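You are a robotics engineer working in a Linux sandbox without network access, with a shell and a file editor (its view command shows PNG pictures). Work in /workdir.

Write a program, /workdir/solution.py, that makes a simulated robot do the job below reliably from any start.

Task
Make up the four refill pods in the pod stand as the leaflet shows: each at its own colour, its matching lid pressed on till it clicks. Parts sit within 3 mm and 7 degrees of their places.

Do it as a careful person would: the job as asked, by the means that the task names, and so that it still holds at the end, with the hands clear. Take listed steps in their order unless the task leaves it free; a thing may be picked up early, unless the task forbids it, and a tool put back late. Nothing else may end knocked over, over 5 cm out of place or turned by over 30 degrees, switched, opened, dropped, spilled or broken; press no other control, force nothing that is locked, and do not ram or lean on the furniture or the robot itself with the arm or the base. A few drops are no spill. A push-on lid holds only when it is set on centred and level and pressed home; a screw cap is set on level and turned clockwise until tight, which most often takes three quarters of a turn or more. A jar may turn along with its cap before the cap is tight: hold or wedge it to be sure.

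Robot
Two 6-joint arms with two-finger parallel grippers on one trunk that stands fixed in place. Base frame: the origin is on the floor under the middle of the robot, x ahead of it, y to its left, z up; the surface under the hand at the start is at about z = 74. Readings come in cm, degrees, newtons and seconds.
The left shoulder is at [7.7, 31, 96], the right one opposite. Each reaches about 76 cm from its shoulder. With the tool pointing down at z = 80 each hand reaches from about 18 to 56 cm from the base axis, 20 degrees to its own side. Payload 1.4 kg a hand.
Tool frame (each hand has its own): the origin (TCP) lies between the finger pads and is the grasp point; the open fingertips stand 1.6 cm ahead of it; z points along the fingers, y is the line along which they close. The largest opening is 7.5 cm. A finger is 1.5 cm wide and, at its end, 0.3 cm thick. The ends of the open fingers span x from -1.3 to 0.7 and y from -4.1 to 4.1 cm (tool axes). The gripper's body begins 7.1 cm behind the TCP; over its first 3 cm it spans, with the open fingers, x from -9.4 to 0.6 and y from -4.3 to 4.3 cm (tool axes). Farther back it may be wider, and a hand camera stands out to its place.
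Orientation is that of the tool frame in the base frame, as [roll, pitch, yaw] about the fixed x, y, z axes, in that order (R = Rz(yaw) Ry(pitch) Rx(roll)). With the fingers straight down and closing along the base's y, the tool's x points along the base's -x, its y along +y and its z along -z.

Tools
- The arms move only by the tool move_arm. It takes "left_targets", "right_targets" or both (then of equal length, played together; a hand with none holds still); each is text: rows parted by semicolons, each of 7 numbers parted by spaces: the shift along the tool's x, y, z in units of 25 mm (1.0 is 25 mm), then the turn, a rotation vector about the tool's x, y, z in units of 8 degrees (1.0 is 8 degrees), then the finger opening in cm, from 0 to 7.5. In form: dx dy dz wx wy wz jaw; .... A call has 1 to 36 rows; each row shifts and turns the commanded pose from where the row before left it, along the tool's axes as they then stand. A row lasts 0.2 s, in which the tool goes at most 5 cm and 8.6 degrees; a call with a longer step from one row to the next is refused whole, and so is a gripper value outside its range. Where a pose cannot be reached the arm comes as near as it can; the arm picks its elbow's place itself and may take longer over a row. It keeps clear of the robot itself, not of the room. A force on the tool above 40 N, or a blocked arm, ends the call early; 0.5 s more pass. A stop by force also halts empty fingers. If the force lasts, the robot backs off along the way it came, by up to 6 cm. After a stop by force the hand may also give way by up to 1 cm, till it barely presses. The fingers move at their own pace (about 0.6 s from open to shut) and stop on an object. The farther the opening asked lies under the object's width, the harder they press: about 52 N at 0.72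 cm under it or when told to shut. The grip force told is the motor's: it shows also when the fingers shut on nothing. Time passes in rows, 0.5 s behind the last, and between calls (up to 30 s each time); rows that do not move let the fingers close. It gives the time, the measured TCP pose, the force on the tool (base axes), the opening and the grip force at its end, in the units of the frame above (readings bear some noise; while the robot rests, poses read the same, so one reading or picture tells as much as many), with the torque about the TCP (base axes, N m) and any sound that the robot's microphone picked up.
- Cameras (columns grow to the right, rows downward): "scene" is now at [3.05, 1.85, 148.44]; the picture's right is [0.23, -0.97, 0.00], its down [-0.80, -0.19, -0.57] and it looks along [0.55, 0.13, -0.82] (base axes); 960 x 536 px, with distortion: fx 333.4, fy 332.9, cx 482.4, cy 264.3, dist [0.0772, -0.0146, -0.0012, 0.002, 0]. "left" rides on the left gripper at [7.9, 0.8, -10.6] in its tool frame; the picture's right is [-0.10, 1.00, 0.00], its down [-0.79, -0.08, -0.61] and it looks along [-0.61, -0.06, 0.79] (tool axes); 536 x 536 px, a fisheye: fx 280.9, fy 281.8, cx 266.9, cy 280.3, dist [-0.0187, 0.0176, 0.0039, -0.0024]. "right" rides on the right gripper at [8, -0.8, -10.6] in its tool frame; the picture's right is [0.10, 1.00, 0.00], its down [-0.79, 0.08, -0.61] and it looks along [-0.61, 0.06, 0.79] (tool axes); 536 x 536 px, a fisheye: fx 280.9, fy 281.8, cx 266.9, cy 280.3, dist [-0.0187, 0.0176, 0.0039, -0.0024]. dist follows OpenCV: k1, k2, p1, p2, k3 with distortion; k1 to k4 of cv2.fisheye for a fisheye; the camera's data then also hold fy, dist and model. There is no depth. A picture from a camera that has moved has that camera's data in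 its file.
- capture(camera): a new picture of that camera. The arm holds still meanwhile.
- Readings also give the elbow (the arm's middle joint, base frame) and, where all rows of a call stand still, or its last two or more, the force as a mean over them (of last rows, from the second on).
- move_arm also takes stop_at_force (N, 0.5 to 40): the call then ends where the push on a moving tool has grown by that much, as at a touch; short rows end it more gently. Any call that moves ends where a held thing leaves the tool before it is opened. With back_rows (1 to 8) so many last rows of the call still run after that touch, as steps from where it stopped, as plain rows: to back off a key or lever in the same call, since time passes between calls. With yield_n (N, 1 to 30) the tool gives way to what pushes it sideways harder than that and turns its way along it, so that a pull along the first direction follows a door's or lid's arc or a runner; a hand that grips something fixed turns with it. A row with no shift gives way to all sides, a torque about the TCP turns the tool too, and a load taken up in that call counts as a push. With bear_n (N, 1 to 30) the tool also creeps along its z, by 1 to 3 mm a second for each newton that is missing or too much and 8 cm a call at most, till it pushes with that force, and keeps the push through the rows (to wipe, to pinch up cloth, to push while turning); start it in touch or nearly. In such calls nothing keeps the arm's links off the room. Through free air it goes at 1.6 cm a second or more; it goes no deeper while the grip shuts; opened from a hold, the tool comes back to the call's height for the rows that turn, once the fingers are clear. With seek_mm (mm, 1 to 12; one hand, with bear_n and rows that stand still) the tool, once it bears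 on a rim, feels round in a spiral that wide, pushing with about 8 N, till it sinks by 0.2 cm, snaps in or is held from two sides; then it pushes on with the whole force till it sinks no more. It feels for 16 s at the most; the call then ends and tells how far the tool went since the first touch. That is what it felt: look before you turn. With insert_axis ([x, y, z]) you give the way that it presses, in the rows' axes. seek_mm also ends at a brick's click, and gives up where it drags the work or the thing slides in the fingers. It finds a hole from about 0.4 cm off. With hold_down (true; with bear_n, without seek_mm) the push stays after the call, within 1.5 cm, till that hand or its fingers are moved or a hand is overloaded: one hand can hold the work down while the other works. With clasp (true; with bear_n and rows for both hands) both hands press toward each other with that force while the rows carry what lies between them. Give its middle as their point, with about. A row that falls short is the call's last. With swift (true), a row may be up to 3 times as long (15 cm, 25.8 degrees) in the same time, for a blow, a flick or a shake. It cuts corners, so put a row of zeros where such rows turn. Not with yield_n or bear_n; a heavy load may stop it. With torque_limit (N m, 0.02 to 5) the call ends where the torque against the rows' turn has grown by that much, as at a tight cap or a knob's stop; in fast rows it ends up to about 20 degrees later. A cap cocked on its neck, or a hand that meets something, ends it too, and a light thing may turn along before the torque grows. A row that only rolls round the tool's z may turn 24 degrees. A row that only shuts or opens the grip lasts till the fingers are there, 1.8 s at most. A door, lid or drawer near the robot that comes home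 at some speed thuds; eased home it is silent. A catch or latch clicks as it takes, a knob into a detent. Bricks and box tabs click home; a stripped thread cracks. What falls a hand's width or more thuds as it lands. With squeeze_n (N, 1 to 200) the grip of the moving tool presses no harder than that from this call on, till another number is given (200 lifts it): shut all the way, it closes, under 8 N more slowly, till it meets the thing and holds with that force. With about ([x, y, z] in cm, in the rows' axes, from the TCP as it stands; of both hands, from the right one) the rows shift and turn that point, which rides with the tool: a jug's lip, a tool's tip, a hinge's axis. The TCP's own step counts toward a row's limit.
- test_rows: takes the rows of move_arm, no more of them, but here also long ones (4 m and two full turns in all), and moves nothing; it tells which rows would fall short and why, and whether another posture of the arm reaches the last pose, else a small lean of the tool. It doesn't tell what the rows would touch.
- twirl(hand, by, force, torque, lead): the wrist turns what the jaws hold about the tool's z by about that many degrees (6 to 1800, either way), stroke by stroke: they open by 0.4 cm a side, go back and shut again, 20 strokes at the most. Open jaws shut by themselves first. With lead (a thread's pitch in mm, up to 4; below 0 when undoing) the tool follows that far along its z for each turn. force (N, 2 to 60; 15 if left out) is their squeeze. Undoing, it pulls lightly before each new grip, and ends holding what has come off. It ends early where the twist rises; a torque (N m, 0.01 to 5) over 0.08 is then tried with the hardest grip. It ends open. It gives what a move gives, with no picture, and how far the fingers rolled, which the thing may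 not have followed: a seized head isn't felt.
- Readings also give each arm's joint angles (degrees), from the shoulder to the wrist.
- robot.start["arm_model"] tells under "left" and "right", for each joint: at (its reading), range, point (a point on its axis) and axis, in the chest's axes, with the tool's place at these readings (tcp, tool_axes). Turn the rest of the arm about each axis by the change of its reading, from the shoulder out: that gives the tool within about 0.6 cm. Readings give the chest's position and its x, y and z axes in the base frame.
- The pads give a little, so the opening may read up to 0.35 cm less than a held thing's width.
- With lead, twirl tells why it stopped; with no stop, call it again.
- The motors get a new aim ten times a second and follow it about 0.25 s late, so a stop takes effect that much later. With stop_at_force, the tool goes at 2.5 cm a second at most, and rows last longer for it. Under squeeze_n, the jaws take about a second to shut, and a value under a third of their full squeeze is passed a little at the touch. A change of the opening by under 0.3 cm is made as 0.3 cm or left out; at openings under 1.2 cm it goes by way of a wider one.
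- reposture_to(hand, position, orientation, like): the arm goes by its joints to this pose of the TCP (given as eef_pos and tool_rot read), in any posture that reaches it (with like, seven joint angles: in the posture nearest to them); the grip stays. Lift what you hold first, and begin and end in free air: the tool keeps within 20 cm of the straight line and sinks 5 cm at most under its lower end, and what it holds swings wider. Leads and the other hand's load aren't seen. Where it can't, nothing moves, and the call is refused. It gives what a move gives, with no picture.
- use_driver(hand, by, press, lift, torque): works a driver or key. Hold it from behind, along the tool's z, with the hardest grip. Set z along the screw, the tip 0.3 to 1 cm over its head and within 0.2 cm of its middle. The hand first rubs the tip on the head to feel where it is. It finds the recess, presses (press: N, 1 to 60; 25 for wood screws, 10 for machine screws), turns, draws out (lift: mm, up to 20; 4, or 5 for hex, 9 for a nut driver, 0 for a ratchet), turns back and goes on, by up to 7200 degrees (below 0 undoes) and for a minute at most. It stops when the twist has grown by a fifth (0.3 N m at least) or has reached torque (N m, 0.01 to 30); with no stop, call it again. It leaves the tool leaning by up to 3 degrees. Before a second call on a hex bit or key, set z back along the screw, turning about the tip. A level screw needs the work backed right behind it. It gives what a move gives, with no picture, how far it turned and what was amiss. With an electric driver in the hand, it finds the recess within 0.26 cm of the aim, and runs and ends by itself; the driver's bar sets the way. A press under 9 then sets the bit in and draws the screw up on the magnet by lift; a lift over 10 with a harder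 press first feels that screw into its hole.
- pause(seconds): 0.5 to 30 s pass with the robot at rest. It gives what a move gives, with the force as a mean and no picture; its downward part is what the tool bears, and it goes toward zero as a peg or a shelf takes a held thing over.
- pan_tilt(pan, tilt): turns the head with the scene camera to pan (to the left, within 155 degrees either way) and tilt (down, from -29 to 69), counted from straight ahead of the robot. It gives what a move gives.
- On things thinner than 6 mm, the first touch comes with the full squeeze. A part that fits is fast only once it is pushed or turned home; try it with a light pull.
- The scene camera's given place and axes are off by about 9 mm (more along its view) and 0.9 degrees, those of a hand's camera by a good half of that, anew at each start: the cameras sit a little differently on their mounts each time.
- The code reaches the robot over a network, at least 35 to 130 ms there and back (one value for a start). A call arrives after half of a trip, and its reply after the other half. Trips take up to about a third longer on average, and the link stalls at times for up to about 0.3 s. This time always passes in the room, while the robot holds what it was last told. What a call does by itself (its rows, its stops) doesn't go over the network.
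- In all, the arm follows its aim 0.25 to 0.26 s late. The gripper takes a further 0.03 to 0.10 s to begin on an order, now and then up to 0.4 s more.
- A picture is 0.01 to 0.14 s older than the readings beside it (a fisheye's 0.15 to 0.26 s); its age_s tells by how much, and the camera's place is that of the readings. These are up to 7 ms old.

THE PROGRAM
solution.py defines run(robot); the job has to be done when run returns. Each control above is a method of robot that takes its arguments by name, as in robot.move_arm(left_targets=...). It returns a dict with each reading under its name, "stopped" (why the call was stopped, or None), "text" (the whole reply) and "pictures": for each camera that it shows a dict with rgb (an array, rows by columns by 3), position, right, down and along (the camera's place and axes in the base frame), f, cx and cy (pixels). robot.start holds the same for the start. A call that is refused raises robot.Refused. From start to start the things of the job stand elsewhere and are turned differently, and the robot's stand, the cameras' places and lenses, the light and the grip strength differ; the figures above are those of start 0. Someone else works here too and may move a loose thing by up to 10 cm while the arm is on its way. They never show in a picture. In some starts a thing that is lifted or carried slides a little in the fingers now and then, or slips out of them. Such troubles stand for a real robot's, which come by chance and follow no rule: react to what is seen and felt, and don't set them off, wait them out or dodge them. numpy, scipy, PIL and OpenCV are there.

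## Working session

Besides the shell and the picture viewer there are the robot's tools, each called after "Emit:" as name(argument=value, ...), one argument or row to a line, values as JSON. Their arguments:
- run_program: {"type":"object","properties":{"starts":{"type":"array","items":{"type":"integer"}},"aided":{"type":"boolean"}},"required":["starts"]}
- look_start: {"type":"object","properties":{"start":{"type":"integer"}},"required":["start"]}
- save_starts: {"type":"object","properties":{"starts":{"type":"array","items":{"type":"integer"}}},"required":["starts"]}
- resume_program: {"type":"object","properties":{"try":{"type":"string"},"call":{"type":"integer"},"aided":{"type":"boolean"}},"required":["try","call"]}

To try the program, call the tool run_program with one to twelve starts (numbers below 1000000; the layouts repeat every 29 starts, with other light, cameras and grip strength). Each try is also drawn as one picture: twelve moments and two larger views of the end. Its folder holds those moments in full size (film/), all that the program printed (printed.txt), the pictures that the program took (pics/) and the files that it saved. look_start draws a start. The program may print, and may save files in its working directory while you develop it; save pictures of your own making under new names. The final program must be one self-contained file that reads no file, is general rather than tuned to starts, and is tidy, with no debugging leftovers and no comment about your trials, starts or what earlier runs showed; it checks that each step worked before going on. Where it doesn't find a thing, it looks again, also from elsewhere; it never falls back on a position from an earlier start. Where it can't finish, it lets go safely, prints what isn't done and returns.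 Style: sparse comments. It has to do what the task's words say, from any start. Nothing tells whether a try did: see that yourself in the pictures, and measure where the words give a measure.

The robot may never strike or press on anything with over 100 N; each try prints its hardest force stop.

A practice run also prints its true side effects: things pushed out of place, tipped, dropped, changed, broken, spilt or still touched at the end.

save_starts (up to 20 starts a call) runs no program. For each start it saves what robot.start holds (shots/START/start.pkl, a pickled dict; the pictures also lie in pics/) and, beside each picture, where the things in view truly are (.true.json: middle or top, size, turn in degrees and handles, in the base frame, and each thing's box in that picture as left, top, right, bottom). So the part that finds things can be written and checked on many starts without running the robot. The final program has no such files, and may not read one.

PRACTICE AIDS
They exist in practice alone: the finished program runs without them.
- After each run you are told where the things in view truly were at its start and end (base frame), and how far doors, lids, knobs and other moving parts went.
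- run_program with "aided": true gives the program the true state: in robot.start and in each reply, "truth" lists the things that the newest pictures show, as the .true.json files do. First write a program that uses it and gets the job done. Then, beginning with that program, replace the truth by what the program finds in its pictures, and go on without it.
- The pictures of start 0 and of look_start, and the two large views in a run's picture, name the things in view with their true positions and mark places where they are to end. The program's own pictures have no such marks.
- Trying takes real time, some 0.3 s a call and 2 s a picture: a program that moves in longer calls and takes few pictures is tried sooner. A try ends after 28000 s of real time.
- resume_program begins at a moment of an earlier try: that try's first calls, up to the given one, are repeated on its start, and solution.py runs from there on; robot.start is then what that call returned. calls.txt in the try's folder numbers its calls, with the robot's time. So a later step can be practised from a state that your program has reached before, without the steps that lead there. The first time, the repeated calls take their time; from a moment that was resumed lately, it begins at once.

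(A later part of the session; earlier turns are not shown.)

```bash
cd /workdir; grep -E "fallen|TROUBLE|PLAN|stopped|short|spot|grip" runs/025_start47/debug.txt | cut -c1-200 | head -95; echo; grep -B6 -A3 -m2 "40 N\|force" runs/022_start47/debug.txt | cut -c1-220
```

```text
#18 fallen basket [21.09  3.08 75.9 ] lean 180.0 head -0.0 m 14.34 TRUE [22.2, 3.9] [74.0, 77.8] tilt 180
#21 fallen basket [21.74  3.47 76.9 ] lean 155.0 head -0.0 m 4.44 TRUE [22.2, 3.9] [74.0, 77.8] tilt 180
#24 fallen basket [21.35  3.08 75.9 ] lean 180.0 head -0.0 m 12.41 TRUE [22.2, 3.9] [74.0, 77.8] tilt 180
#24 PLAN left basket [21.35  3.08 77.8 ] -> up roll 0 tilt 42.0 swing -15.0
   #25 ["left hand out of reach, approached as far as the arm can: row 4 (row 4: the arm would meet the robot's body; short by 0.3 cm and 3.0 degrees)", 'stops so far: 1, the hardest at 40 N']
   #26 ["left hand out of reach, approached as far as the arm can: row 2 (row 2: the arm would meet the robot's body; short by 0.4 cm and 3.0 degrees)", 'stops so far: 1, the hardest at 40 N']
#26 TROUBLE the left hand did not get to its place
#43 fallen basket [20.96  3.08 75.9 ] lean 180.0 head -0.0 m 14.32 TRUE [22.2, 3.9] [74.0, 77.8] tilt 180
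#46 fallen basket [21.74  3.34 76.9 ] lean 155.0 head -0.0 m 6.6 TRUE [22.2, 3.9] [74.0, 77.8] tilt 180
#49 fallen basket [21.22  3.08 75.9 ] lean 180.0 head -0.0 m 13.14 TRUE [22.2, 3.9] [74.0, 77.8] tilt 180
#49 PLAN left basket [21.22  3.08 77.8 ] -> up roll 0 tilt 42.0 swing -15.0
   #50 ["left hand out of reach, approached as far as the arm can: row 4 (row 4: the arm would meet the robot's body; short by 0.4 cm and 3.0 degrees)", 'stops so far: 1, the hardest at 40 N']
   #51 ["left hand out of reach, approached as far as the arm can: row 2 (row 2: the arm would meet the robot's body; short by 0.4 cm and 3.0 degrees)", 'stops so far: 1, the hardest at 40 N']
#51 TROUBLE the left hand did not get to its place
#68 fallen basket [21.09  3.08 75.9 ] lean 180.0 head -0.0 m 13.97 TRUE [22.2, 3.9] [74.0, 77.8] tilt 180
#71 fallen basket [21.74  3.34 76.9 ] lean 155.0 head -0.0 m 7.24 TRUE [22.2, 3.9] [74.0, 77.8] tilt 180
#74 fallen basket [21.22  3.08 75.9 ] lean 180.0 head -0.0 m 13.21 TRUE [22.2, 3.9] [74.0, 77.8] tilt 180
#74 PLAN left basket [21.22  3.08 77.8 ] -> up roll 0 tilt 42.0 swing -15.0
   #75 ["left hand out of reach, approached as far as the arm can: row 4 (row 4: the arm would meet the robot's body; short by 0.4 cm and 3.0 degrees)", 'stops so far: 1, the hardest at 40 N']
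   #76 ["left hand out of reach, approached as far as the arm can: row 2 (row 2: the arm would meet the robot's body; short by 0.5 cm and 4.0 degrees)", 'stops so far: 1, the hardest at 40 N']
#76 TROUBLE the left hand did not get to its place
#93 fallen basket [21.09  3.08 75.9 ] lean 180.0 head -0.0 m 14.25 TRUE [22.2, 3.9] [74.0, 77.8] tilt 180
#96 fallen basket [21.87  3.34 76.9 ] lean 155.0 head -0.0 m 5.19 TRUE [22.2, 3.9] [74.0, 77.8] tilt 180
#99 fallen basket [21.22  3.08 75.9 ] lean 180.0 head -0.0 m 13.02 TRUE [22.2, 3.9] [74.0, 77.8] tilt 180
#99 PLAN left basket [21.22  3.08 77.8 ] -> up roll 0 tilt 42.0 swing -15.0
   #100 ["left hand out of reach, approached as far as the arm can: row 4 (row 4: the arm would meet the robot's body; short by 0.5 cm and 4.0 degrees)", 'stops so far: 1, the hardest at 40 N']
   #101 ["left hand out of reach, approached as far as the arm can: row 2 (row 2: the arm would meet the robot's body; short by 0.4 cm and 3.0 degrees)", 'stops so far: 1, the hardest at 40 N']
#101 TROUBLE the left hand did not get to its place
#118 fallen basket [20.96  3.08 75.9 ] lean 180.0 head -0.0 m 14.29 TRUE [22.2, 3.9] [74.0, 77.8] tilt 180
#121 fallen basket [21.74  3.34 76.9 ] lean 155.0 head -0.0 m 5.19 TRUE [22.2, 3.9] [74.0, 77.8] tilt 180
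#124 fallen basket [21.22  3.08 75.9 ] lean 180.0 head -0.0 m 13.26 TRUE [22.2, 3.9] [74.0, 77.8] tilt 180
#124 PLAN left basket [21.22  3.08 77.8 ] -> up roll 0 tilt 42.0 swing -15.0
   #125 ["left hand out of reach, approached as far as the arm can: row 4 (row 4: the arm would meet the robot's body; short by 0.6 cm and 4.0 degrees)", 'stops so far: 1, the hardest at 40 N']
   #126 ["left hand out of reach, approached as far as the arm can: row 2 (row 2: the arm would meet the robot's body; short by 0.4 cm and 3.0 degrees)", 'stops so far: 1, the hardest at 40 N']
#126 TROUBLE the left hand did not get to its place
#137 PLAN left basket [59.95 13.52 74.4 ] -> green tilt 24.0 swing 0.0
#140 TROUBLE a basket has left its place
#157 fallen basket [21.09  3.08 75.9 ] lean 180.0 head -0.0 m 14.33 TRUE [22.2, 3.9] [74.0, 77.8] tilt 180
#160 fallen basket [21.61  3.47 76.9 ] lean 155.0 head -0.0 m 7.24 TRUE [22.2, 3.9] [74.0, 77.8] tilt 180
#163 fallen basket [21.22  2.95 75.9 ] lean 180.0 head -0.0 m 13.17 TRUE [22.2, 3.9] [74.0, 77.8] tilt 180
#163 PLAN left basket [21.22  2.95 77.8 ] -> up roll 0 tilt 42.0 swing -15.0
   #164 ["left hand out of reach, approached as far as the arm can: row 4 (row 4: the arm would meet the robot's body; short by 0.5 cm and 4.0 degrees)", 'stops so far: 1, the hardest at 40 N']
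   #165 ["left hand out of reach, approached as far as the arm can: row 2 (row 2: the arm would meet the robot's body; short by 0.4 cm and 4.0 degrees)", 'stops so far: 1, the hardest at 40 N']
#165 TROUBLE the left hand did not get to its place
#182 fallen basket [20.96  3.08 75.9 ] lean 180.0 head -0.0 m 14.68 TRUE [22.2, 3.9] [74.0, 77.8] tilt 180
#185 fallen basket [21.74  3.34 76.9 ] lean 155.0 head -0.0 m 6.93 TRUE [22.2, 3.9] [74.0, 77.8] tilt 180
#188 fallen basket [21.22  3.08 75.9 ] lean 180.0 head -0.0 m 12.91 TRUE [22.2, 3.9] [74.0, 77.8] tilt 180
#188 PLAN left basket [21.22  3.08 77.8 ] -> up roll 0 tilt 42.0 swing -15.0
   #189 ["left hand out of reach, approached as far as the arm can: row 4 (row 4: the arm would meet the robot's body; short by 0.3 cm and 3.0 degrees)", 'stops so far: 1, the hardest at 40 N']
   #190 ["left hand out of reach, approached as far as the arm can: row 2 (row 2: the arm would meet the robot's body; short by 0.5 cm and 4.0 degrees)", 'stops so far: 1, the hardest at 40 N']
#190 TROUBLE the left hand did not get to its place
#190 PLAN left blue lid [32.85 -6.92 74.5 ] -> blue tilt 8.0 swing 0.0
#193 TROUBLE a lid has left its place
#200 fallen blue lid [33.13 -6.92 75.17] lean 180.0 head -0.0 m 20.52 TRUE [33.5, -6.8] [74.0, 76.3] tilt 180
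#203 fallen blue lid [32.93 -6.47 75.17] lean 180.0 head -0.0 m 19.61 TRUE [33.5, -6.8] [74.0, 76.3] tilt 180
#206 fallen blue lid [33.05 -6.55 75.17] lean 180.0 head -0.0 m 20.15 TRUE [33.5, -6.8] [74.0, 76.3] tilt 180
#206 PLAN right blue lid [33.05 -6.55 76.34] -> up roll 0 tilt 42.0 swing 0.0
#209 fallen blue lid [33.25 -6.55 75.17] lean 180.0 head -0.0 m 16.53 TRUE [33.5, -6.8] [74.0, 76.3] tilt 180
#212 grip 4.88
#215 spot blue lid [33.91 -7.74 83.97] lean 152.64 head -141.01 m 0.0 TRUE [34.2, -7.8] [81.7, 86.7] tilt 153
#226 fallen blue lid [33.56 -7.49 76.51] lean 90.0 head 120.0 m 13.6 TRUE [34.1, -7.7] [73.5, 79.5] tilt 90
#229 fallen blue lid [33.49 -7.42 76.51] lean 90.0 head -60.0 m 14.73 TRUE [34.1, -7.7] [73.5, 79.5] tilt 90
#232 fallen blue lid [33.69 -7.55 76.51] lean 90.0 head -60.0 m 10.7 TRUE [34.1, -7.7] [73.5, 79.5] tilt 90
#232 PLAN right blue lid [33.1  -6.53 76.51] -> up roll 0 tilt 42.0 swing 79.09
#235 fallen blue lid [33.09 -7.15 76.51] lean 90.0 head -60.0 m 18.67 TRUE [34.1, -7.7] [73.5, 79.5] tilt 90
#238 grip 4.84
#241 spot blue lid [33.9  -8.02 84.01] lean 62.26 head -141.33 m 0.0 TRUE [34.2, -8.3] [81.1, 87.6] tilt 63
#249 PLAN left blue lid [33.53 -7.8  74.24] -> blue tilt 8.0 swing -30.0
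#253 TROUBLE a lid has left its place
#257 PLAN left blue lid [33.49 -8.1  74.2 ] -> blue tilt 8.0 swing 30.0
#264 grip 4.82
#299 fallen basket [21.09  3.08 75.9 ] lean 180.0 head -0.0 m 14.36 TRUE [22.2, 3.9] [74.0, 77.8] tilt 180
#302 fallen basket [21.61  3.34 76.9 ] lean 155.0 head -0.0 m 6.51 TRUE [22.2, 3.9] [74.0, 77.8] tilt 180
#305 fallen basket [21.22  3.08 75.9 ] lean 180.0 head -0.0 m 13.08 TRUE [22.2, 3.9] [74.0, 77.8] tilt 180
#305 PLAN left basket [21.22  3.08 77.8 ] -> up roll 0 tilt 42.0 swing -15.0
   #306 ["left hand out of reach, approached as far as the arm can: row 4 (row 4: the arm would meet the robot's body; short by 0.5 cm and 4.0 degrees)", 'stops so far: 1, the hardest at 40 N']
   #307 ["left hand out of reach, approached as far as the arm can: row 2 (row 2: the arm would meet the robot's body; short by 0.4 cm and 3.0 degrees)", 'stops so far: 1, the hardest at 40 N']
#307 TROUBLE the left hand did not get to its place
#324 fallen basket [20.96  3.02 75.9 ] lean 180.0 head -0.0 m 14.41 TRUE [22.2, 3.9] [74.0, 77.8] tilt 180
#327 fallen basket [21.61  3.28 76.9 ] lean 155.0 head -0.0 m 5.99 TRUE [22.2, 3.9] [74.0, 77.8] tilt 180
#330 fallen basket [21.22  3.02 75.9 ] lean 180.0 head -0.0 m 12.65 TRUE [22.2, 3.9] [74.0, 77.8] tilt 180
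#330 PLAN left basket [21.22  3.02 77.8 ] -> up roll 0 tilt 42.0 swing -15.0
   #331 ["left hand out of reach, approached as far as the arm can: row 4 (row 4: the arm would meet the robot's body; short by 0.5 cm and 5.0 degrees)", 'stops so far: 1, the hardest at 40 N']
   #332 ["left hand out of reach, approached as far as the arm can: row 2 (row 2: the arm would meet the robot's body; short by 0.3 cm and 3.0 degrees)", 'stops so far: 1, the hardest at 40 N']
#332 TROUBLE the left hand did not get to its place
#349 fallen basket [20.96  3.02 75.9 ] lean 180.0 head -0.0 m 13.48 TRUE [22.2, 3.9] [74.0, 77.8] tilt 180
#352 fallen basket [21.74  3.41 76.9 ] lean 155.0 head -0.0 m 6.97 TRUE [22.2, 3.9] [74.0, 77.8] tilt 180
#355 fallen basket [21.22  3.02 75.9 ] lean 180.0 head -0.0 m 13.21 TRUE [22.2, 3.9] [74.0, 77.8] tilt 180
#355 PLAN left basket [21.22  3.02 77.8 ] -> up roll 0 tilt 42.0 swing -15.0
   #356 ["left hand out of reach, approached as far as the arm can: row 4 (row 4: the arm would meet the robot's body; short by 0.5 cm and 4.0 degrees)", 'stops so far: 1, the hardest at 40 N']
   #357 ["left hand out of reach, approached as far as the arm can: row 2 (row 2: the arm would meet the robot's body; short by 0.5 cm and 4.0 degrees)", 'stops so far: 1, the hardest at 40 N']
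#357 TROUBLE the left hand did not get to its place
#374 fallen basket [21.09  3.15 75.9 ] lean 180.0 head -0.0 m 14.32 TRUE [22.2, 3.9] [74.0, 77.8] tilt 180
#377 fallen basket [21.61  3.41 76.9 ] lean 155.0 head -0.0 m 6.34 TRUE [22.2, 3.9] [74.0, 77.8] tilt 180
#380 fallen basket [21.22  3.02 75.9 ] lean 180.0 head -0.0 m 13.21 TRUE [22.2, 3.9] [74.0, 77.8] tilt 180

#306 TROUBLE the left hand did not get to its place
#309 parts left moved [0. 0. 0.] [0. 0. 0.] | 
#313 parts right moved [-0.01 -0.02 -0.  ] [0.02 0.05 0.06] | yellow lid 53.8 -7.4 74.47 m0.98; disc 46.2 -22.4 74.33 m0.96; blue lid 53.6 -22.5 74.36 m0.94; red lid 46.0 -29.9 74.44 m0.89; green lid 46.9 -16.2 74.51 m0.
#317 parts left moved [-0.  0. -0.] [ 0.  0. -0.] | 
#320 parts left moved [-0.  0.  0.] [-0.  0. -0.] | 
#320 fallen basket [64.29 31.83 75.62] lean 83.0 head -90.0 m 8.41 TRUE [55.0, 14.8] [76.3, 80.1] tilt 0
   #321 ['stops so far: 1, the hardest at 40 N', 'stopped in row 13 (left hand): the force on the tool passed its limit at 40 N (the readings are from after the stop); the commanded pose is now the measured one']
   #322 ['stops so far: 1, the hardest at 40 N']
   #323 ['stops so far: 1, the hardest at 40 N']
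#324 parts left moved [ 0.  0. -0.] [ 0.  0. -0.] | 
#324 fallen basket [64.03 30.92 75.62] lean 83.0 head 105.0 m 6.8 TRUE [55.0, 14.8] [76.3, 80.1] tilt 0
```

```bash
cd /workdir && export OMP_NUM_THREADS=1 OPENBLAS_NUM_THREADS=1 && grep -n "59.9\|60.0 13" runs/025_start47/debug.txt | head -3 | cut -c1-220; timeout 200 python - <<'E'
import cv2,numpy as np,re
n=[int(l[1:].split()[0]) for l in open('runs/025_start47/debug.txt') if l.startswith('#') and ' parts ' in l and re.search(r'basket (59.9|60.0) 13',l)][0]
ims=[cv2.imread(p) for p in ('runs/022_start47/v320.jpg','runs/025_start47/v%03d.jpg'%n)]
cv2.imwrite('tmp/a.png',cv2.resize(np.hstack(ims),None,fx=.75,fy=.75))
E
```

```text
170:#137 PLAN left basket [59.95 13.52 74.4 ] -> green tilt 24.0 swing 0.0Traceback (most recent call last):
  File "<stdin>", line 2, in <module>
IndexError: list index out of range
```

View /workdir/tmp/a.png

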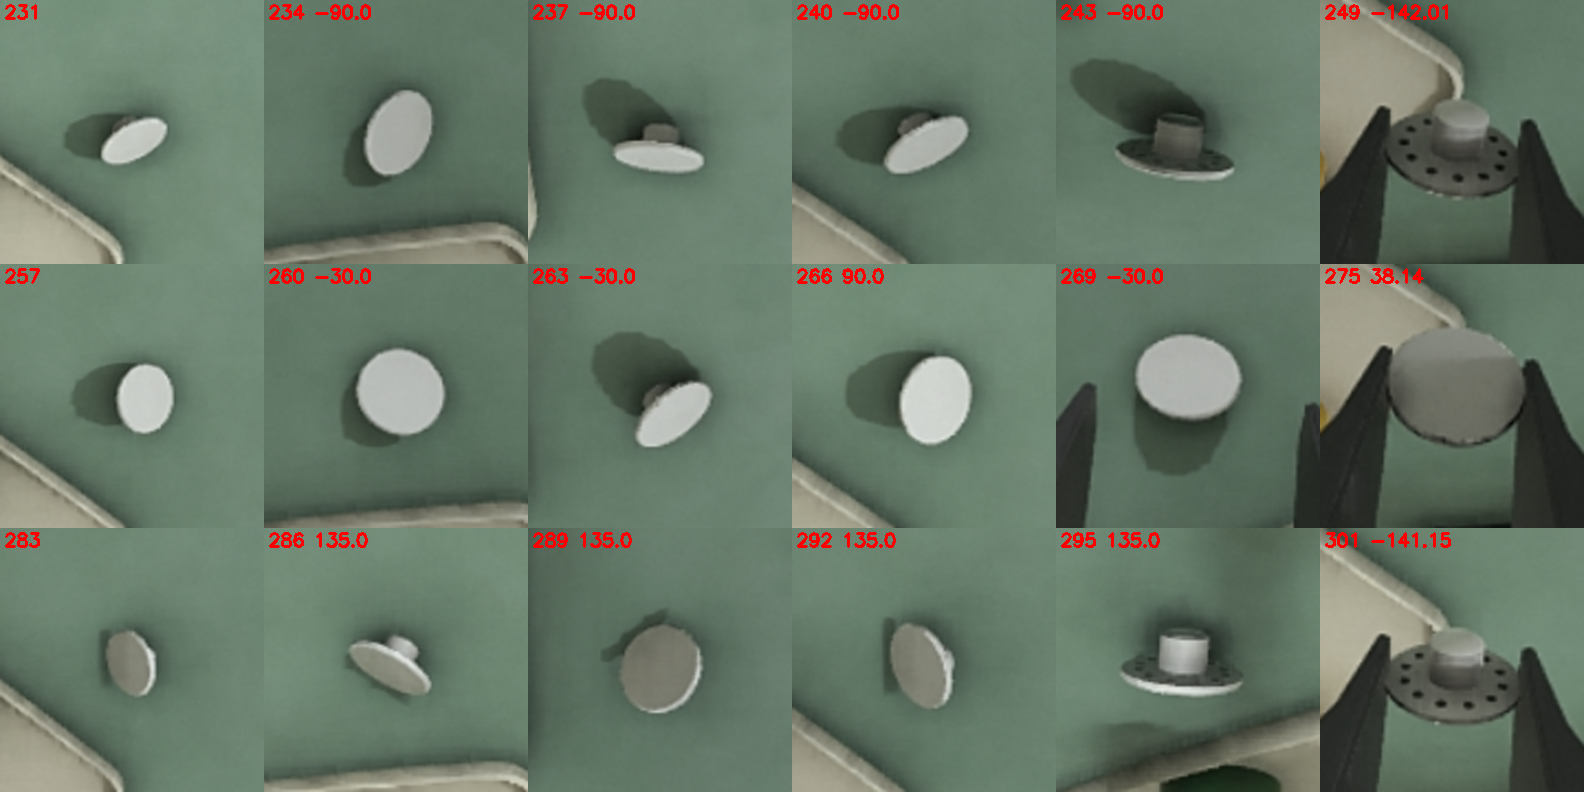

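```bash
cd /workdir; ls; ls src; wc -l src/*
```

```text
ba.py
ba2.py
ba3.py
base0.py
clean_023.py
geo.py
geo2.py
kin.py
mk.sh
mkclean.py
off.py
pics
replay.py
runs
shots
solution.py
src
src_011
src_013
src_017
src_020
src_021
src_022
src_023
start0
tmp
vis0.py
a_vision.py
b_arm.py
c_job.py
y_drops.py
z_dev.py
  728 src/a_vision.py
  190 src/b_arm.py
  721 src/c_job.py
   76 src/y_drops.py
  166 src/z_dev.py
 1881 total
```

```bash
cd /workdir; cat src/c_job.py | head -420
```

```text
GRIP = np.array([-0.1, 0.0, 1.15])  # the point between the pads that a held part's axis runs through
TIP = np.array([0.58, 0.0, 1.6])  # the lowest corner of the fingertips
WIDTH = {'cup': 5.05, 'basket': 3.7, 'disc': 1.14, 'lid': 5.05}
TIP_HEIGHT = {'cup': 2.05, 'basket': 2.9, 'disc': 0.42, 'lid': 1.2}  # of the fingertips above the foot
ENTRY_Z = {'cup': 77.6, 'basket': 79.55, 'disc': 80.1, 'lid': 80.1}
TIP_FLOOR_Z = {'cup': 77.75, 'basket': 79.72, 'disc': 79.6, 'lid': 77.75}
TILTS = (-32 * DEG, 42 * DEG)  # how far a hand can lean just over the table
LID_TILTS = (-42 * DEG, 49 * DEG)  # the same, holding a lid on its side
TIPPING = {'cup': 24 * DEG, 'basket': 24 * DEG, 'disc': 85 * DEG, 'lid': 40 * DEG}  # from less, a part drops upright
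RELEASE_PLAY = {'cup': 1.2, 'basket': 1.2, 'disc': 0.7, 'lid': 1.2}
SQUEEZE = 15
PARK = {'left': np.array([29.0, 42.0, 95.0]), 'right': np.array([29.0, -30.0, 95.0])}


class Trouble(Exception):
    """A step did not work; the hand is clear of things and the step may be tried afresh."""
    weight = 1


class Hopeless(Trouble):
    """A step cannot work as long as things are as they are."""
    weight = 8


def above(pose, floor):
    """The pose, raised where need be to keep the fingertips over a floor."""
    return raised(pose, max(0.0, floor - (pose[0] + pose[1] @ TIP)[2]))


def grasp_pose(part, yaw, tilt, roll=0.0):
    """The hand's pose on a part; roll is about the axis of one that lies."""
    rot = turn(part.rot[:, 2] * roll) @ tool(yaw, tilt)
    if part.fallen:
        floor = part.top(-1) + 0.35 + abs(rot[2, 1]) * wide_opening(part) / 2
        return above((part.middle() - rot @ (GRIP - 0.2 * UP), rot), floor)
    point = part.world(UP * TIP_HEIGHT[part.kind]) + UP * (rot @ (GRIP - TIP))[2]
    return point - rot @ GRIP, rot


def upright_tilt(axis):
    """The hand's tilt that makes an axis, given in tool axes, point up."""
    return np.arctan2(-axis[0], -axis[2])


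def wide_opening(part):
    return 2 * part.radius + 1.7 if part.fallen else WIDTH[part.kind] + 1.4


def raised(pose, height):
    return pose[0] + UP * height, pose[1]


def apart(pose, other):
    return np.linalg.norm(pose[0] - other[0]), np.linalg.norm(turn_of(pose[1] @ other[1].T))


def clearance(pose, opening, things):
    """The least gap between a hand, with its camera, and the things."""
    fingers = Fingers(*pose, opening)
    outlines = [fingers.outline(side)[[7, 0, 1, 2, 3, 4, 5]] for side in (-1, 1)]
    points = np.vstack([np.linspace(a, b, 5) for outline in outlines for a, b in zip(outline, outline[1:])])
    points = fingers.world(np.vstack([points, np.linspace([-9.4, -4.3, -7.1], [-9.4, 4.3, -7.1], 4), [8.2, 0, -11.0]]))
    room = np.r_[np.zeros(len(points) - 1), 2.6]
    return min([np.min(thing.gap(points) - room) for thing in things], default=9.0)


class Job:
    def __init__(self, robot):
        self.arms = [Arm(robot, 'left', PARK['right'][1] + 9), Arm(robot, 'right', wall_y(robot.start['pictures']['scene']))]
        self.active = self.arms[1]
        self.stand = None
        self.counts = dict.fromkeys(COLOURS, 0)
        self.closed = set()
        self.loose = []
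        self.shunned = []  # things that stand for places where no part should be set down
        self.depots = []  # places where parts have been set down
        self.trying, self.balks = None, []  # place and heading of the grasp in hand, and of those that failed
        self.lost_at, self.slipped = None, False
        self.vain_presses = dict.fromkeys(COLOURS, 0)

    # Seeing

    def things(self):
        return ([self.stand] if self.stand else []) + self.loose

    def look(self, arm):
        view = arm.look()
        self.furnish(view, arm)
        return view

    def furnish(self, view, arm):
        view.held = arm.held and arm.held.placed(*arm.pose())
        view.occluders = self.things() + [view.held] * bool(arm.held)

    def see_parts(self, arm, centre, span):
        """Looks at the loose parts around a place, and returns the view with those parts left out."""
        view = self.look(arm)
        found = view.find_parts({kind: self.lacking(kind) for kind in KINDS}, centre, span)
        if found:
            view.occluders = [thing for thing in view.occluders if thing not in self.loose] + found
            view.fit(found, (2.5, 1.5, 1.5))
            arm.learn(view)
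        trace('parts', arm, view, found)
        for part in found:
            if part.kind == 'basket':  # its rim mirrors the dark hand, so its size says little of its distance
                ray = part.world(part.pivot) - view.pos
                part.pos = part.pos - ray * part.moved[2] / ray[2]
        found = [part for part in found if part.match > 0.55]
        self.loose = found + [old for old in self.loose if not any(
            flat_distance(old.pos, new.pos) < 3 or new.colour and str(new) == str(old) for new in found)]
        view.blank(self.loose + [part.placed(self.stand.pos, self.stand.rot) for part in self.stand.contents()])
        return view

    def lacking(self, kind):
        """The pods that have no part of this kind yet."""
        return [colour for colour in COLOURS if self.counts[colour] <= KINDS.index(kind)]

    def known(self, kind, colour, near=None):
        return [part for part in self.loose if part.kind == kind and part.colour in (None, colour)
                and (near is None or flat_distance(part.pos, near) < 2.5)]

    def see_fallen(self, arm, part):
        """How a part that seems to have fallen lies, judged from three sides; None where it is no such thing."""
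        arm.jaw, scores = OPEN, 0
        for swing in (-50, 50, 0):
            place = part.base()
            self.survey(arm, *place[:2], z=86.0, swing=swing * DEG)
            view = self.see_parts(arm, place, 12)
            if self.known(part.kind, part.colour, place):
                return None
            part = view.find_fallen(part.kind, part.colour, place, 4) or part
            fits = view.try_rests(part.kind, part.colour, part.middle())
            scores = scores + np.array([fit.match for fit in fits])
            trace('fallen', arm, view, [max(fits, key=lambda fit: fit.match)])
        return fits[scores.argmax()] if scores.max() > 3 * LEAST_SCORE[part.kind] else None

    def stand_fits(self, view, centre):
        """Ever wider attempts to fit the stand, until one is good."""
        fits = []
        if self.stand:
            guess = Stand(self.stand.pos, self.stand.yaw(), self.counts)
            guess.slack[[0, 1, 5]] = 0.4, 0.4, 1.5 * DEG
            for span, reaches in ((0, ()), (1.0, ()), (2.5, (9, 7))):
                fits.append(view.match_stand(guess, span, reaches, known=True))
                if fits[-1][0].match > 0.78:
                    break
        if not any(stand.match > 0.65 for stand, _ in fits):
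            place, yaw = view.find_stand(centre, 22)
            fits += [view.match_stand(Stand(place + along * heading(yaw), yaw + half, self.counts), 2.5, (12, 9, 7))
                     for half in (0, np.pi) for along in (0, -4, 4, -8, 8)]
        return fits

    def see_stand(self, arm):
        """Looks at the stand and returns the view, or None where the stand isn't found."""
        stand, view = max(self.stand_fits(self.look(arm), arm.pose()[0]), key=lambda fit: fit[0].match)
        trace('stand', arm, view, [stand])
        if stand.match < 0.55:
            return None
        self.stand = stand
        arm.learn(view)
        self.furnish(view, arm)
        return view

    def see_held(self, arm, view):
        """Measures how the part lies in the hand; it may have slid since it was taken."""
        fits = []
        for slid in (False, True):
            self.furnish(view, arm)
            part = view.held.doubt(0.4, 0.4, 6 * DEG) if slid else view.held.doubt(0.06, 0.06, 0.7 * DEG)
            if slid:
                view.slide(part, lattice(0.9, 0.06) @ view.rot.T)
            if part.kind == 'disc':
                view.spin_disc(part, lattice(0.15, 0.05) @ view.rot.T)
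            view.fit([part], (6, 4) * slid + (3, 2, 1.5, 1.5), camera=False)
            trace('held', arm, view, [part])
            fits.append(part)
            if part.match > 0.8:
                break
        part = fits[-1] if fits[-1].match > fits[0].match + 0.15 else fits[0]
        if part.match > 0.5:
            arm.held = part.relative_to(*arm.pose())
        self.furnish(view, arm)

    def seat(self, kind, colour):
        """A stand-in for a part in its seat, centred on what takes it."""
        pod = self.stand.pods[colour]
        place = self.stand.hole(colour) if kind == 'cup' else self.stand.world(pod[kind == 'disc'].pos)
        return Part(kind, colour, [place[0], place[1], SEAT_Z[kind]], seated=True)

    def count(self, colour, change):
        self.counts[colour] += change
        self.stand = Stand(self.stand.pos, self.stand.yaw(), self.counts)

    def sits(self, view, colour):
        """Whether the last part of a pod is seen in its seat."""
        parts = [part.placed(self.stand.pos, self.stand.rot) for part in self.stand.pods[colour]]
        view.occluders = [self.stand.without(colour)] + parts + self.loose
        part = parts[-1].doubt(0.1, 0.1, 2 * DEG)
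        if part.kind == 'disc':
            view.spin_disc(part, lattice(0.2, 0.05))
        view.fit([part], (3, 2, 1.5, 1.5), camera=False)
        trace('pod', None, view, [part])
        return view.confirms(part) and part.lean() < 6 * DEG and abs(part.pos[2] - SEAT_Z[part.kind]) < 0.3

    def survey(self, arm, x, y, z=93.0, swing=0.0):
        """Brings a camera over a place; a held part stays upright."""
        place = np.array([x, max(y, arm.right_bound + 14), z])
        self.use(arm)
        yaw = arm.bearing(place)
        rot = self.carrying(arm, place, yaw)[1] if arm.held else tool(yaw + swing, 12 * DEG)
        while not arm.reaches(place, rot) and flat_distance(place, arm.points[0]) > 34:
            place = place - heading(yaw)
        self.travel(arm, (place, rot), within=5.0)
        return place + 3 * heading(yaw)

    def find_stand(self, arm):
        spots = [(41, 14), (36, 26), (36, 0), (48, 14), (30, 14), (44, 36), (40, -14)]
        for x, y in ([self.stand.pos[:2] - [4, 0]] if self.stand else []) + spots:
            self.survey(arm, x, y)
            if self.see_stand(arm):
                return
        raise Hopeless('the stand is not to be seen')

    def find(self, kind, colour):
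        """The loose parts of a kind, or one that has fallen; where none is known, it looks all over the table."""
        spots = [(44, 48), (44, -19)][::1 if kind in ('cup', 'basket') else -1]
        spots += [(42, 24), (40, 2), (44, -36), (42, 62), (30, -20), (30, 20), (30, 48), (52, 12)]
        while self.lost_at or spots and not self.known(kind, colour):
            wanted = 1
            if self.lost_at and kind in ('basket', 'disc'):
                wanted = len(self.lacking(kind))
            spot, self.lost_at = self.lost_at or spots.pop(0), None
            arm = self.nearest_arms(spot)[0]
            centre = self.survey(arm, *spot)
            view = self.see_parts(arm, centre, 20)
            fallen = len(self.known(kind, colour)) < wanted and view.find_fallen(kind, colour, centre, 20)
            fallen = fallen and self.see_fallen(self.nearest_arms(fallen.pos)[0], fallen)
            if fallen:
                return [fallen]
        return self.known(kind, colour)

    # Moving

    def nearest_arms(self, place):
        return sorted(self.arms, key=lambda arm: flat_distance(place, arm.points[0]))

    def use(self, arm):
        if arm is not self.active:
            self.park(self.active)
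        self.active = arm

    def park(self, arm):
        self.travel(arm, (PARK[arm.side], tool(0, 0)))

    def move(self, arm, *poses, pace=3.0):
        """Moves a hand and notices when its part has slipped out."""
        stopped = arm.move(*poses, pace=pace)['stopped']
        if arm.held and ('left the tool' in str(stopped) or arm.opening < WIDTH[arm.held.kind] / 2):
            part, arm.held = arm.held, None
            self.lost_at, self.slipped, self.trying = tuple(arm.pose()[0][:2]), True, None
            arm.move((arm.pose()[0] + 4 * UP, None))
            arm.jaw = OPEN
            raise Trouble(f'the {part} slipped out of the hand')

    def travel(self, arm, goal, within=0.8):
        """Goes to a pose by a way that is clear of everything on the table."""
        for again in (False, True):
            start, poses = arm.pose(), []
            angle = apart(start, goal)[1]
            if flat_distance(start[0], goal[0]) > 1.5 or angle > 20 * DEG:
                way = np.linspace(start[0], goal[0], 20) * [1, 1, 0] + UP * TRAY_Z
                tops = [TRAY_Z + 3.8] + [thing.top() for thing in self.things() if thing.gap(way).min() < 12]
                hang = start[0][2] - arm.held.placed(*start).top(-1) + arm.held.fallen if arm.held else 0
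                poses = [raised(pose, max(0.0, max(tops) + max(1.8, hang) + 1.0 - pose[0][2])) for pose in (start, goal)]
                if again or angle > 80 * DEG or max(start[1][2, 0], goal[1][2, 0]) > 0.15:
                    poses[1:1] = arm.swivel(*poses)[1:-1]
            self.move(arm, *poses, goal)
            if apart(arm.pose(), goal)[0] < within:
                return
        raise Trouble(f'the {arm.side} hand did not get to its place')

    def settle(self, arm, pos, across, height=0.15):
        """Works off what the soft joints fall short by, and tells whether the hand got down to the place."""
        for _ in range(5):
            miss = arm.pose()[0] - pos
            if np.hypot(*miss[:2]) < across and abs(miss[2]) < height or arm.load() > 6 or miss[2] > 1.0:
                break
            self.move(arm, (arm.offset_aim(pos), None), pace=1.0)
        trace('settle', arm, pos)
        return arm.pose()[0][2] - pos[2] < max(0.3, height)

    def lower(self, arm, start, end):
        """Goes down in short steps, and tells whether nothing was in the way."""
        for goal in np.linspace(start, end, int((start[2] - end[2]) / 1.1) + 2)[1:]:
            self.move(arm, (goal, None), pace=0.6)
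            if not self.settle(arm, goal, 0.3, 0.25):
                return False
        return True

    def back_off(self, arm, why):
        self.move(arm, (arm.pose()[0] + 4 * UP, None), pace=1.5)
        raise Trouble(why)

    # Planning

    def balk_cost(self, part, yaw):
        return 3 * sum(flat_distance(place, part.middle()) < 2 and abs(yaw - other) < 25 * DEG for place, other in self.balks)

    def others(self, part):
        """All things but a part, or the pod that it is in."""
        own = [colour for colour in COLOURS if flat_distance(self.stand.hole(colour), part.pos) < 1.5]
        return [thing for thing in self.loose if flat_distance(thing.pos, part.pos) > 1.5] + [self.stand.without(*own)]

    def best_yaw(self, arm, part, *tilts):
        """The cost and the heading of the best grasp of a part where it is, or None."""
        things = self.others(part)
        far = flat_distance(part.pos, arm.points[0]) > 45 and max(tilts) > 25 * DEG
        options = []
        for swing in (0, -15, 15, -30, 30, -45, 45, -60, 60, -80, 80)[:7 if far else 11]:
            yaw = arm.bearing(part.pos) + swing * DEG
            gap = min(clearance(grasp_pose(part, yaw, tilt), wide_opening(part), things) for tilt in tilts)
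            if gap > 0.5 or not part.fallen:
                options.append((abs(swing) / 60 + 6 * max(0.0, 0.9 - gap) + self.balk_cost(part, yaw), yaw))
        return next(((cost, yaw) for cost, yaw in sorted(options)
                     if all(arm.can_work_at(grasp_pose(part, yaw, tilt)) for tilt in tilts)), None)

    def righting_plan(self, arm, part):
        """Heading, tilt and roll of the grasp that lets the wrist turn a fallen part up the farthest."""
        bearing, axis = arm.bearing(part.pos), part.rot[:, 2]
        swings, rolls = np.arange(-90, 91, 15) * DEG, [0.0]
        if np.hypot(*axis[:2]) > 0.3:
            swing = (np.arctan2(axis[1], axis[0]) - bearing) % np.pi
            swings = [swing + half for half in (0, -np.pi) if abs(swing + half) < 110 * DEG]
            rolls = np.arange(-24, 25, 8) * DEG
        options = []
        for grasp in product(bearing + np.array(swings), np.linspace(*TILTS, 11), rolls):
            (yaw, tilt, roll), pose = grasp, grasp_pose(part, *grasp)
            need, gap = upright_tilt(axis @ pose[1]), clearance(pose, wide_opening(part), self.things())
            cost = abs(need - np.clip(need, *TILTS)) / (12 * DEG) + abs(yaw - bearing) + abs(tilt) + 10 * abs(roll)
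            if gap > -0.8:
                options.append((cost + 6 * max(0.0, 0.7 - gap) + self.balk_cost(part, yaw), grasp))
        return next((grasp for _, grasp in sorted(options) if arm.can_work_at(grasp_pose(part, *grasp))), None)

    def plan(self, arm, part, goal, steepest=45 * DEG):
        """The tilt and the heading with which an arm can take a part and set it down at a goal."""
        reach = max(flat_distance(place, arm.points[0]) for place in (part.pos, goal.pos))
        plans = []
        for tilt in np.arange(8 * DEG, steepest, 4 * DEG):
            if reach < 47 + 27 * np.sin(tilt) and len(plans) < 2:
                take = self.best_yaw(arm, part, tilt)
                put = take and self.best_yaw(arm, goal, tilt)
                if put:
                    plans.append((take[0] + put[0] + tilt / (12 * DEG), tilt, take[1]))
        return min(plans)[1:] if plans else None

    def free_spots(self, kind, arms):
        """Stand-ins for a part at places on the bare table, the handiest for these arms first."""
        spots = lattice(44, 2.0) + [36, 4, TABLE_Z]
        spots = spots[(np.abs(spots[:, 0] - 41) < 14) & (spots[:, 1] > max(arm.right_bound for arm in arms) + 10)
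                      & np.all([thing.gap(spots) > 6 for thing in self.things() + self.shunned], 0)]
        reach = np.array([[flat_distance(spot, arm.points[0]) for spot in spots] for arm in arms])
        cost = np.abs(reach - 36).max(0) + 1.5 * np.abs(spots[:, 0] - 33)
        return [Part(kind, None, spot) for spot in spots[cost.argsort()[:80]]]

    def best_spot(self, arm):
        """A spot for the held part and the heading to set it down with; a fallen one needs room for any tilt."""
        part = arm.held
        for spot in self.free_spots(part.kind, [arm] if part.fallen else self.arms):
            if part.fallen:
                lying = resting(part.kind, None, spot.pos, LYING[part.kind], 0.0)
                grasp = self.best_yaw(arm, lying, self.held_tilt(arm), *TILTS)
            else:
                grasp = self.best_yaw(arm, spot, self.held_tilt(arm))
            if grasp:
                return spot, grasp[1]
        raise Trouble('there is no free spot on the table')

    def held_tilt(self, arm):
        """The tilt that has the held part upright; one that can't be stood up in one go is laid on its side."""
        kind, tilt = arm.held.kind, upright_tilt(arm.held.rot[:, 2])
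        if not arm.held.fallen:
            return tilt
        if abs(tilt - np.clip(tilt, *TILTS)) < TIPPING[kind]:
            return np.clip(tilt, *TILTS)
        return np.clip(tilt - np.sign(tilt) * LYING[kind], *(LID_TILTS if kind == 'lid' else TILTS))

    def carrying(self, arm, place, yaw):
        """The hand's pose that has its part resting on a place, as upright as can be."""
        rot = tool(yaw, self.held_tilt(arm))
        if not arm.held.fallen:
            rot = turn(np.cross(rot @ arm.held.rot[:, 2], UP)) @ rot
        return place - arm.held.placed(np.zeros(3), rot).base(), rot

    # Handling

    def take(self, arm, part, tilt, yaw):
        kind = part.kind
        self.use(arm)
        arm.jaw = wide_opening(part)
        lift = part.height - TIP_HEIGHT[kind] + 2.0
        for _ in range(3):
            self.trying = part.middle(), yaw
            self.travel(arm, raised(grasp_pose(part, yaw, tilt), lift))
            self.loose.remove(part)
            self.see_parts(arm, part.pos, 12)
            part = next(iter(self.known(kind, part.colour, part.pos)), None)
            if part is None:
                raise Trouble(f'a {kind} has left its place')
            if clearance(grasp_pose(part, yaw, tilt), arm.jaw, self.others(part)) < 0.3:
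                yaw = (self.best_yaw(arm, part, tilt) or (0, yaw))[1]
            pose = grasp_pose(part, yaw, tilt)
            distance, angle = apart(raised(pose, lift), arm.pose())
            if distance < 1.0 and angle < 2 * DEG:
                break
        else:
            self.travel(arm, raised(pose, lift))
        self.grasp(arm, part, pose, lift)
        self.loose.remove(part)
```

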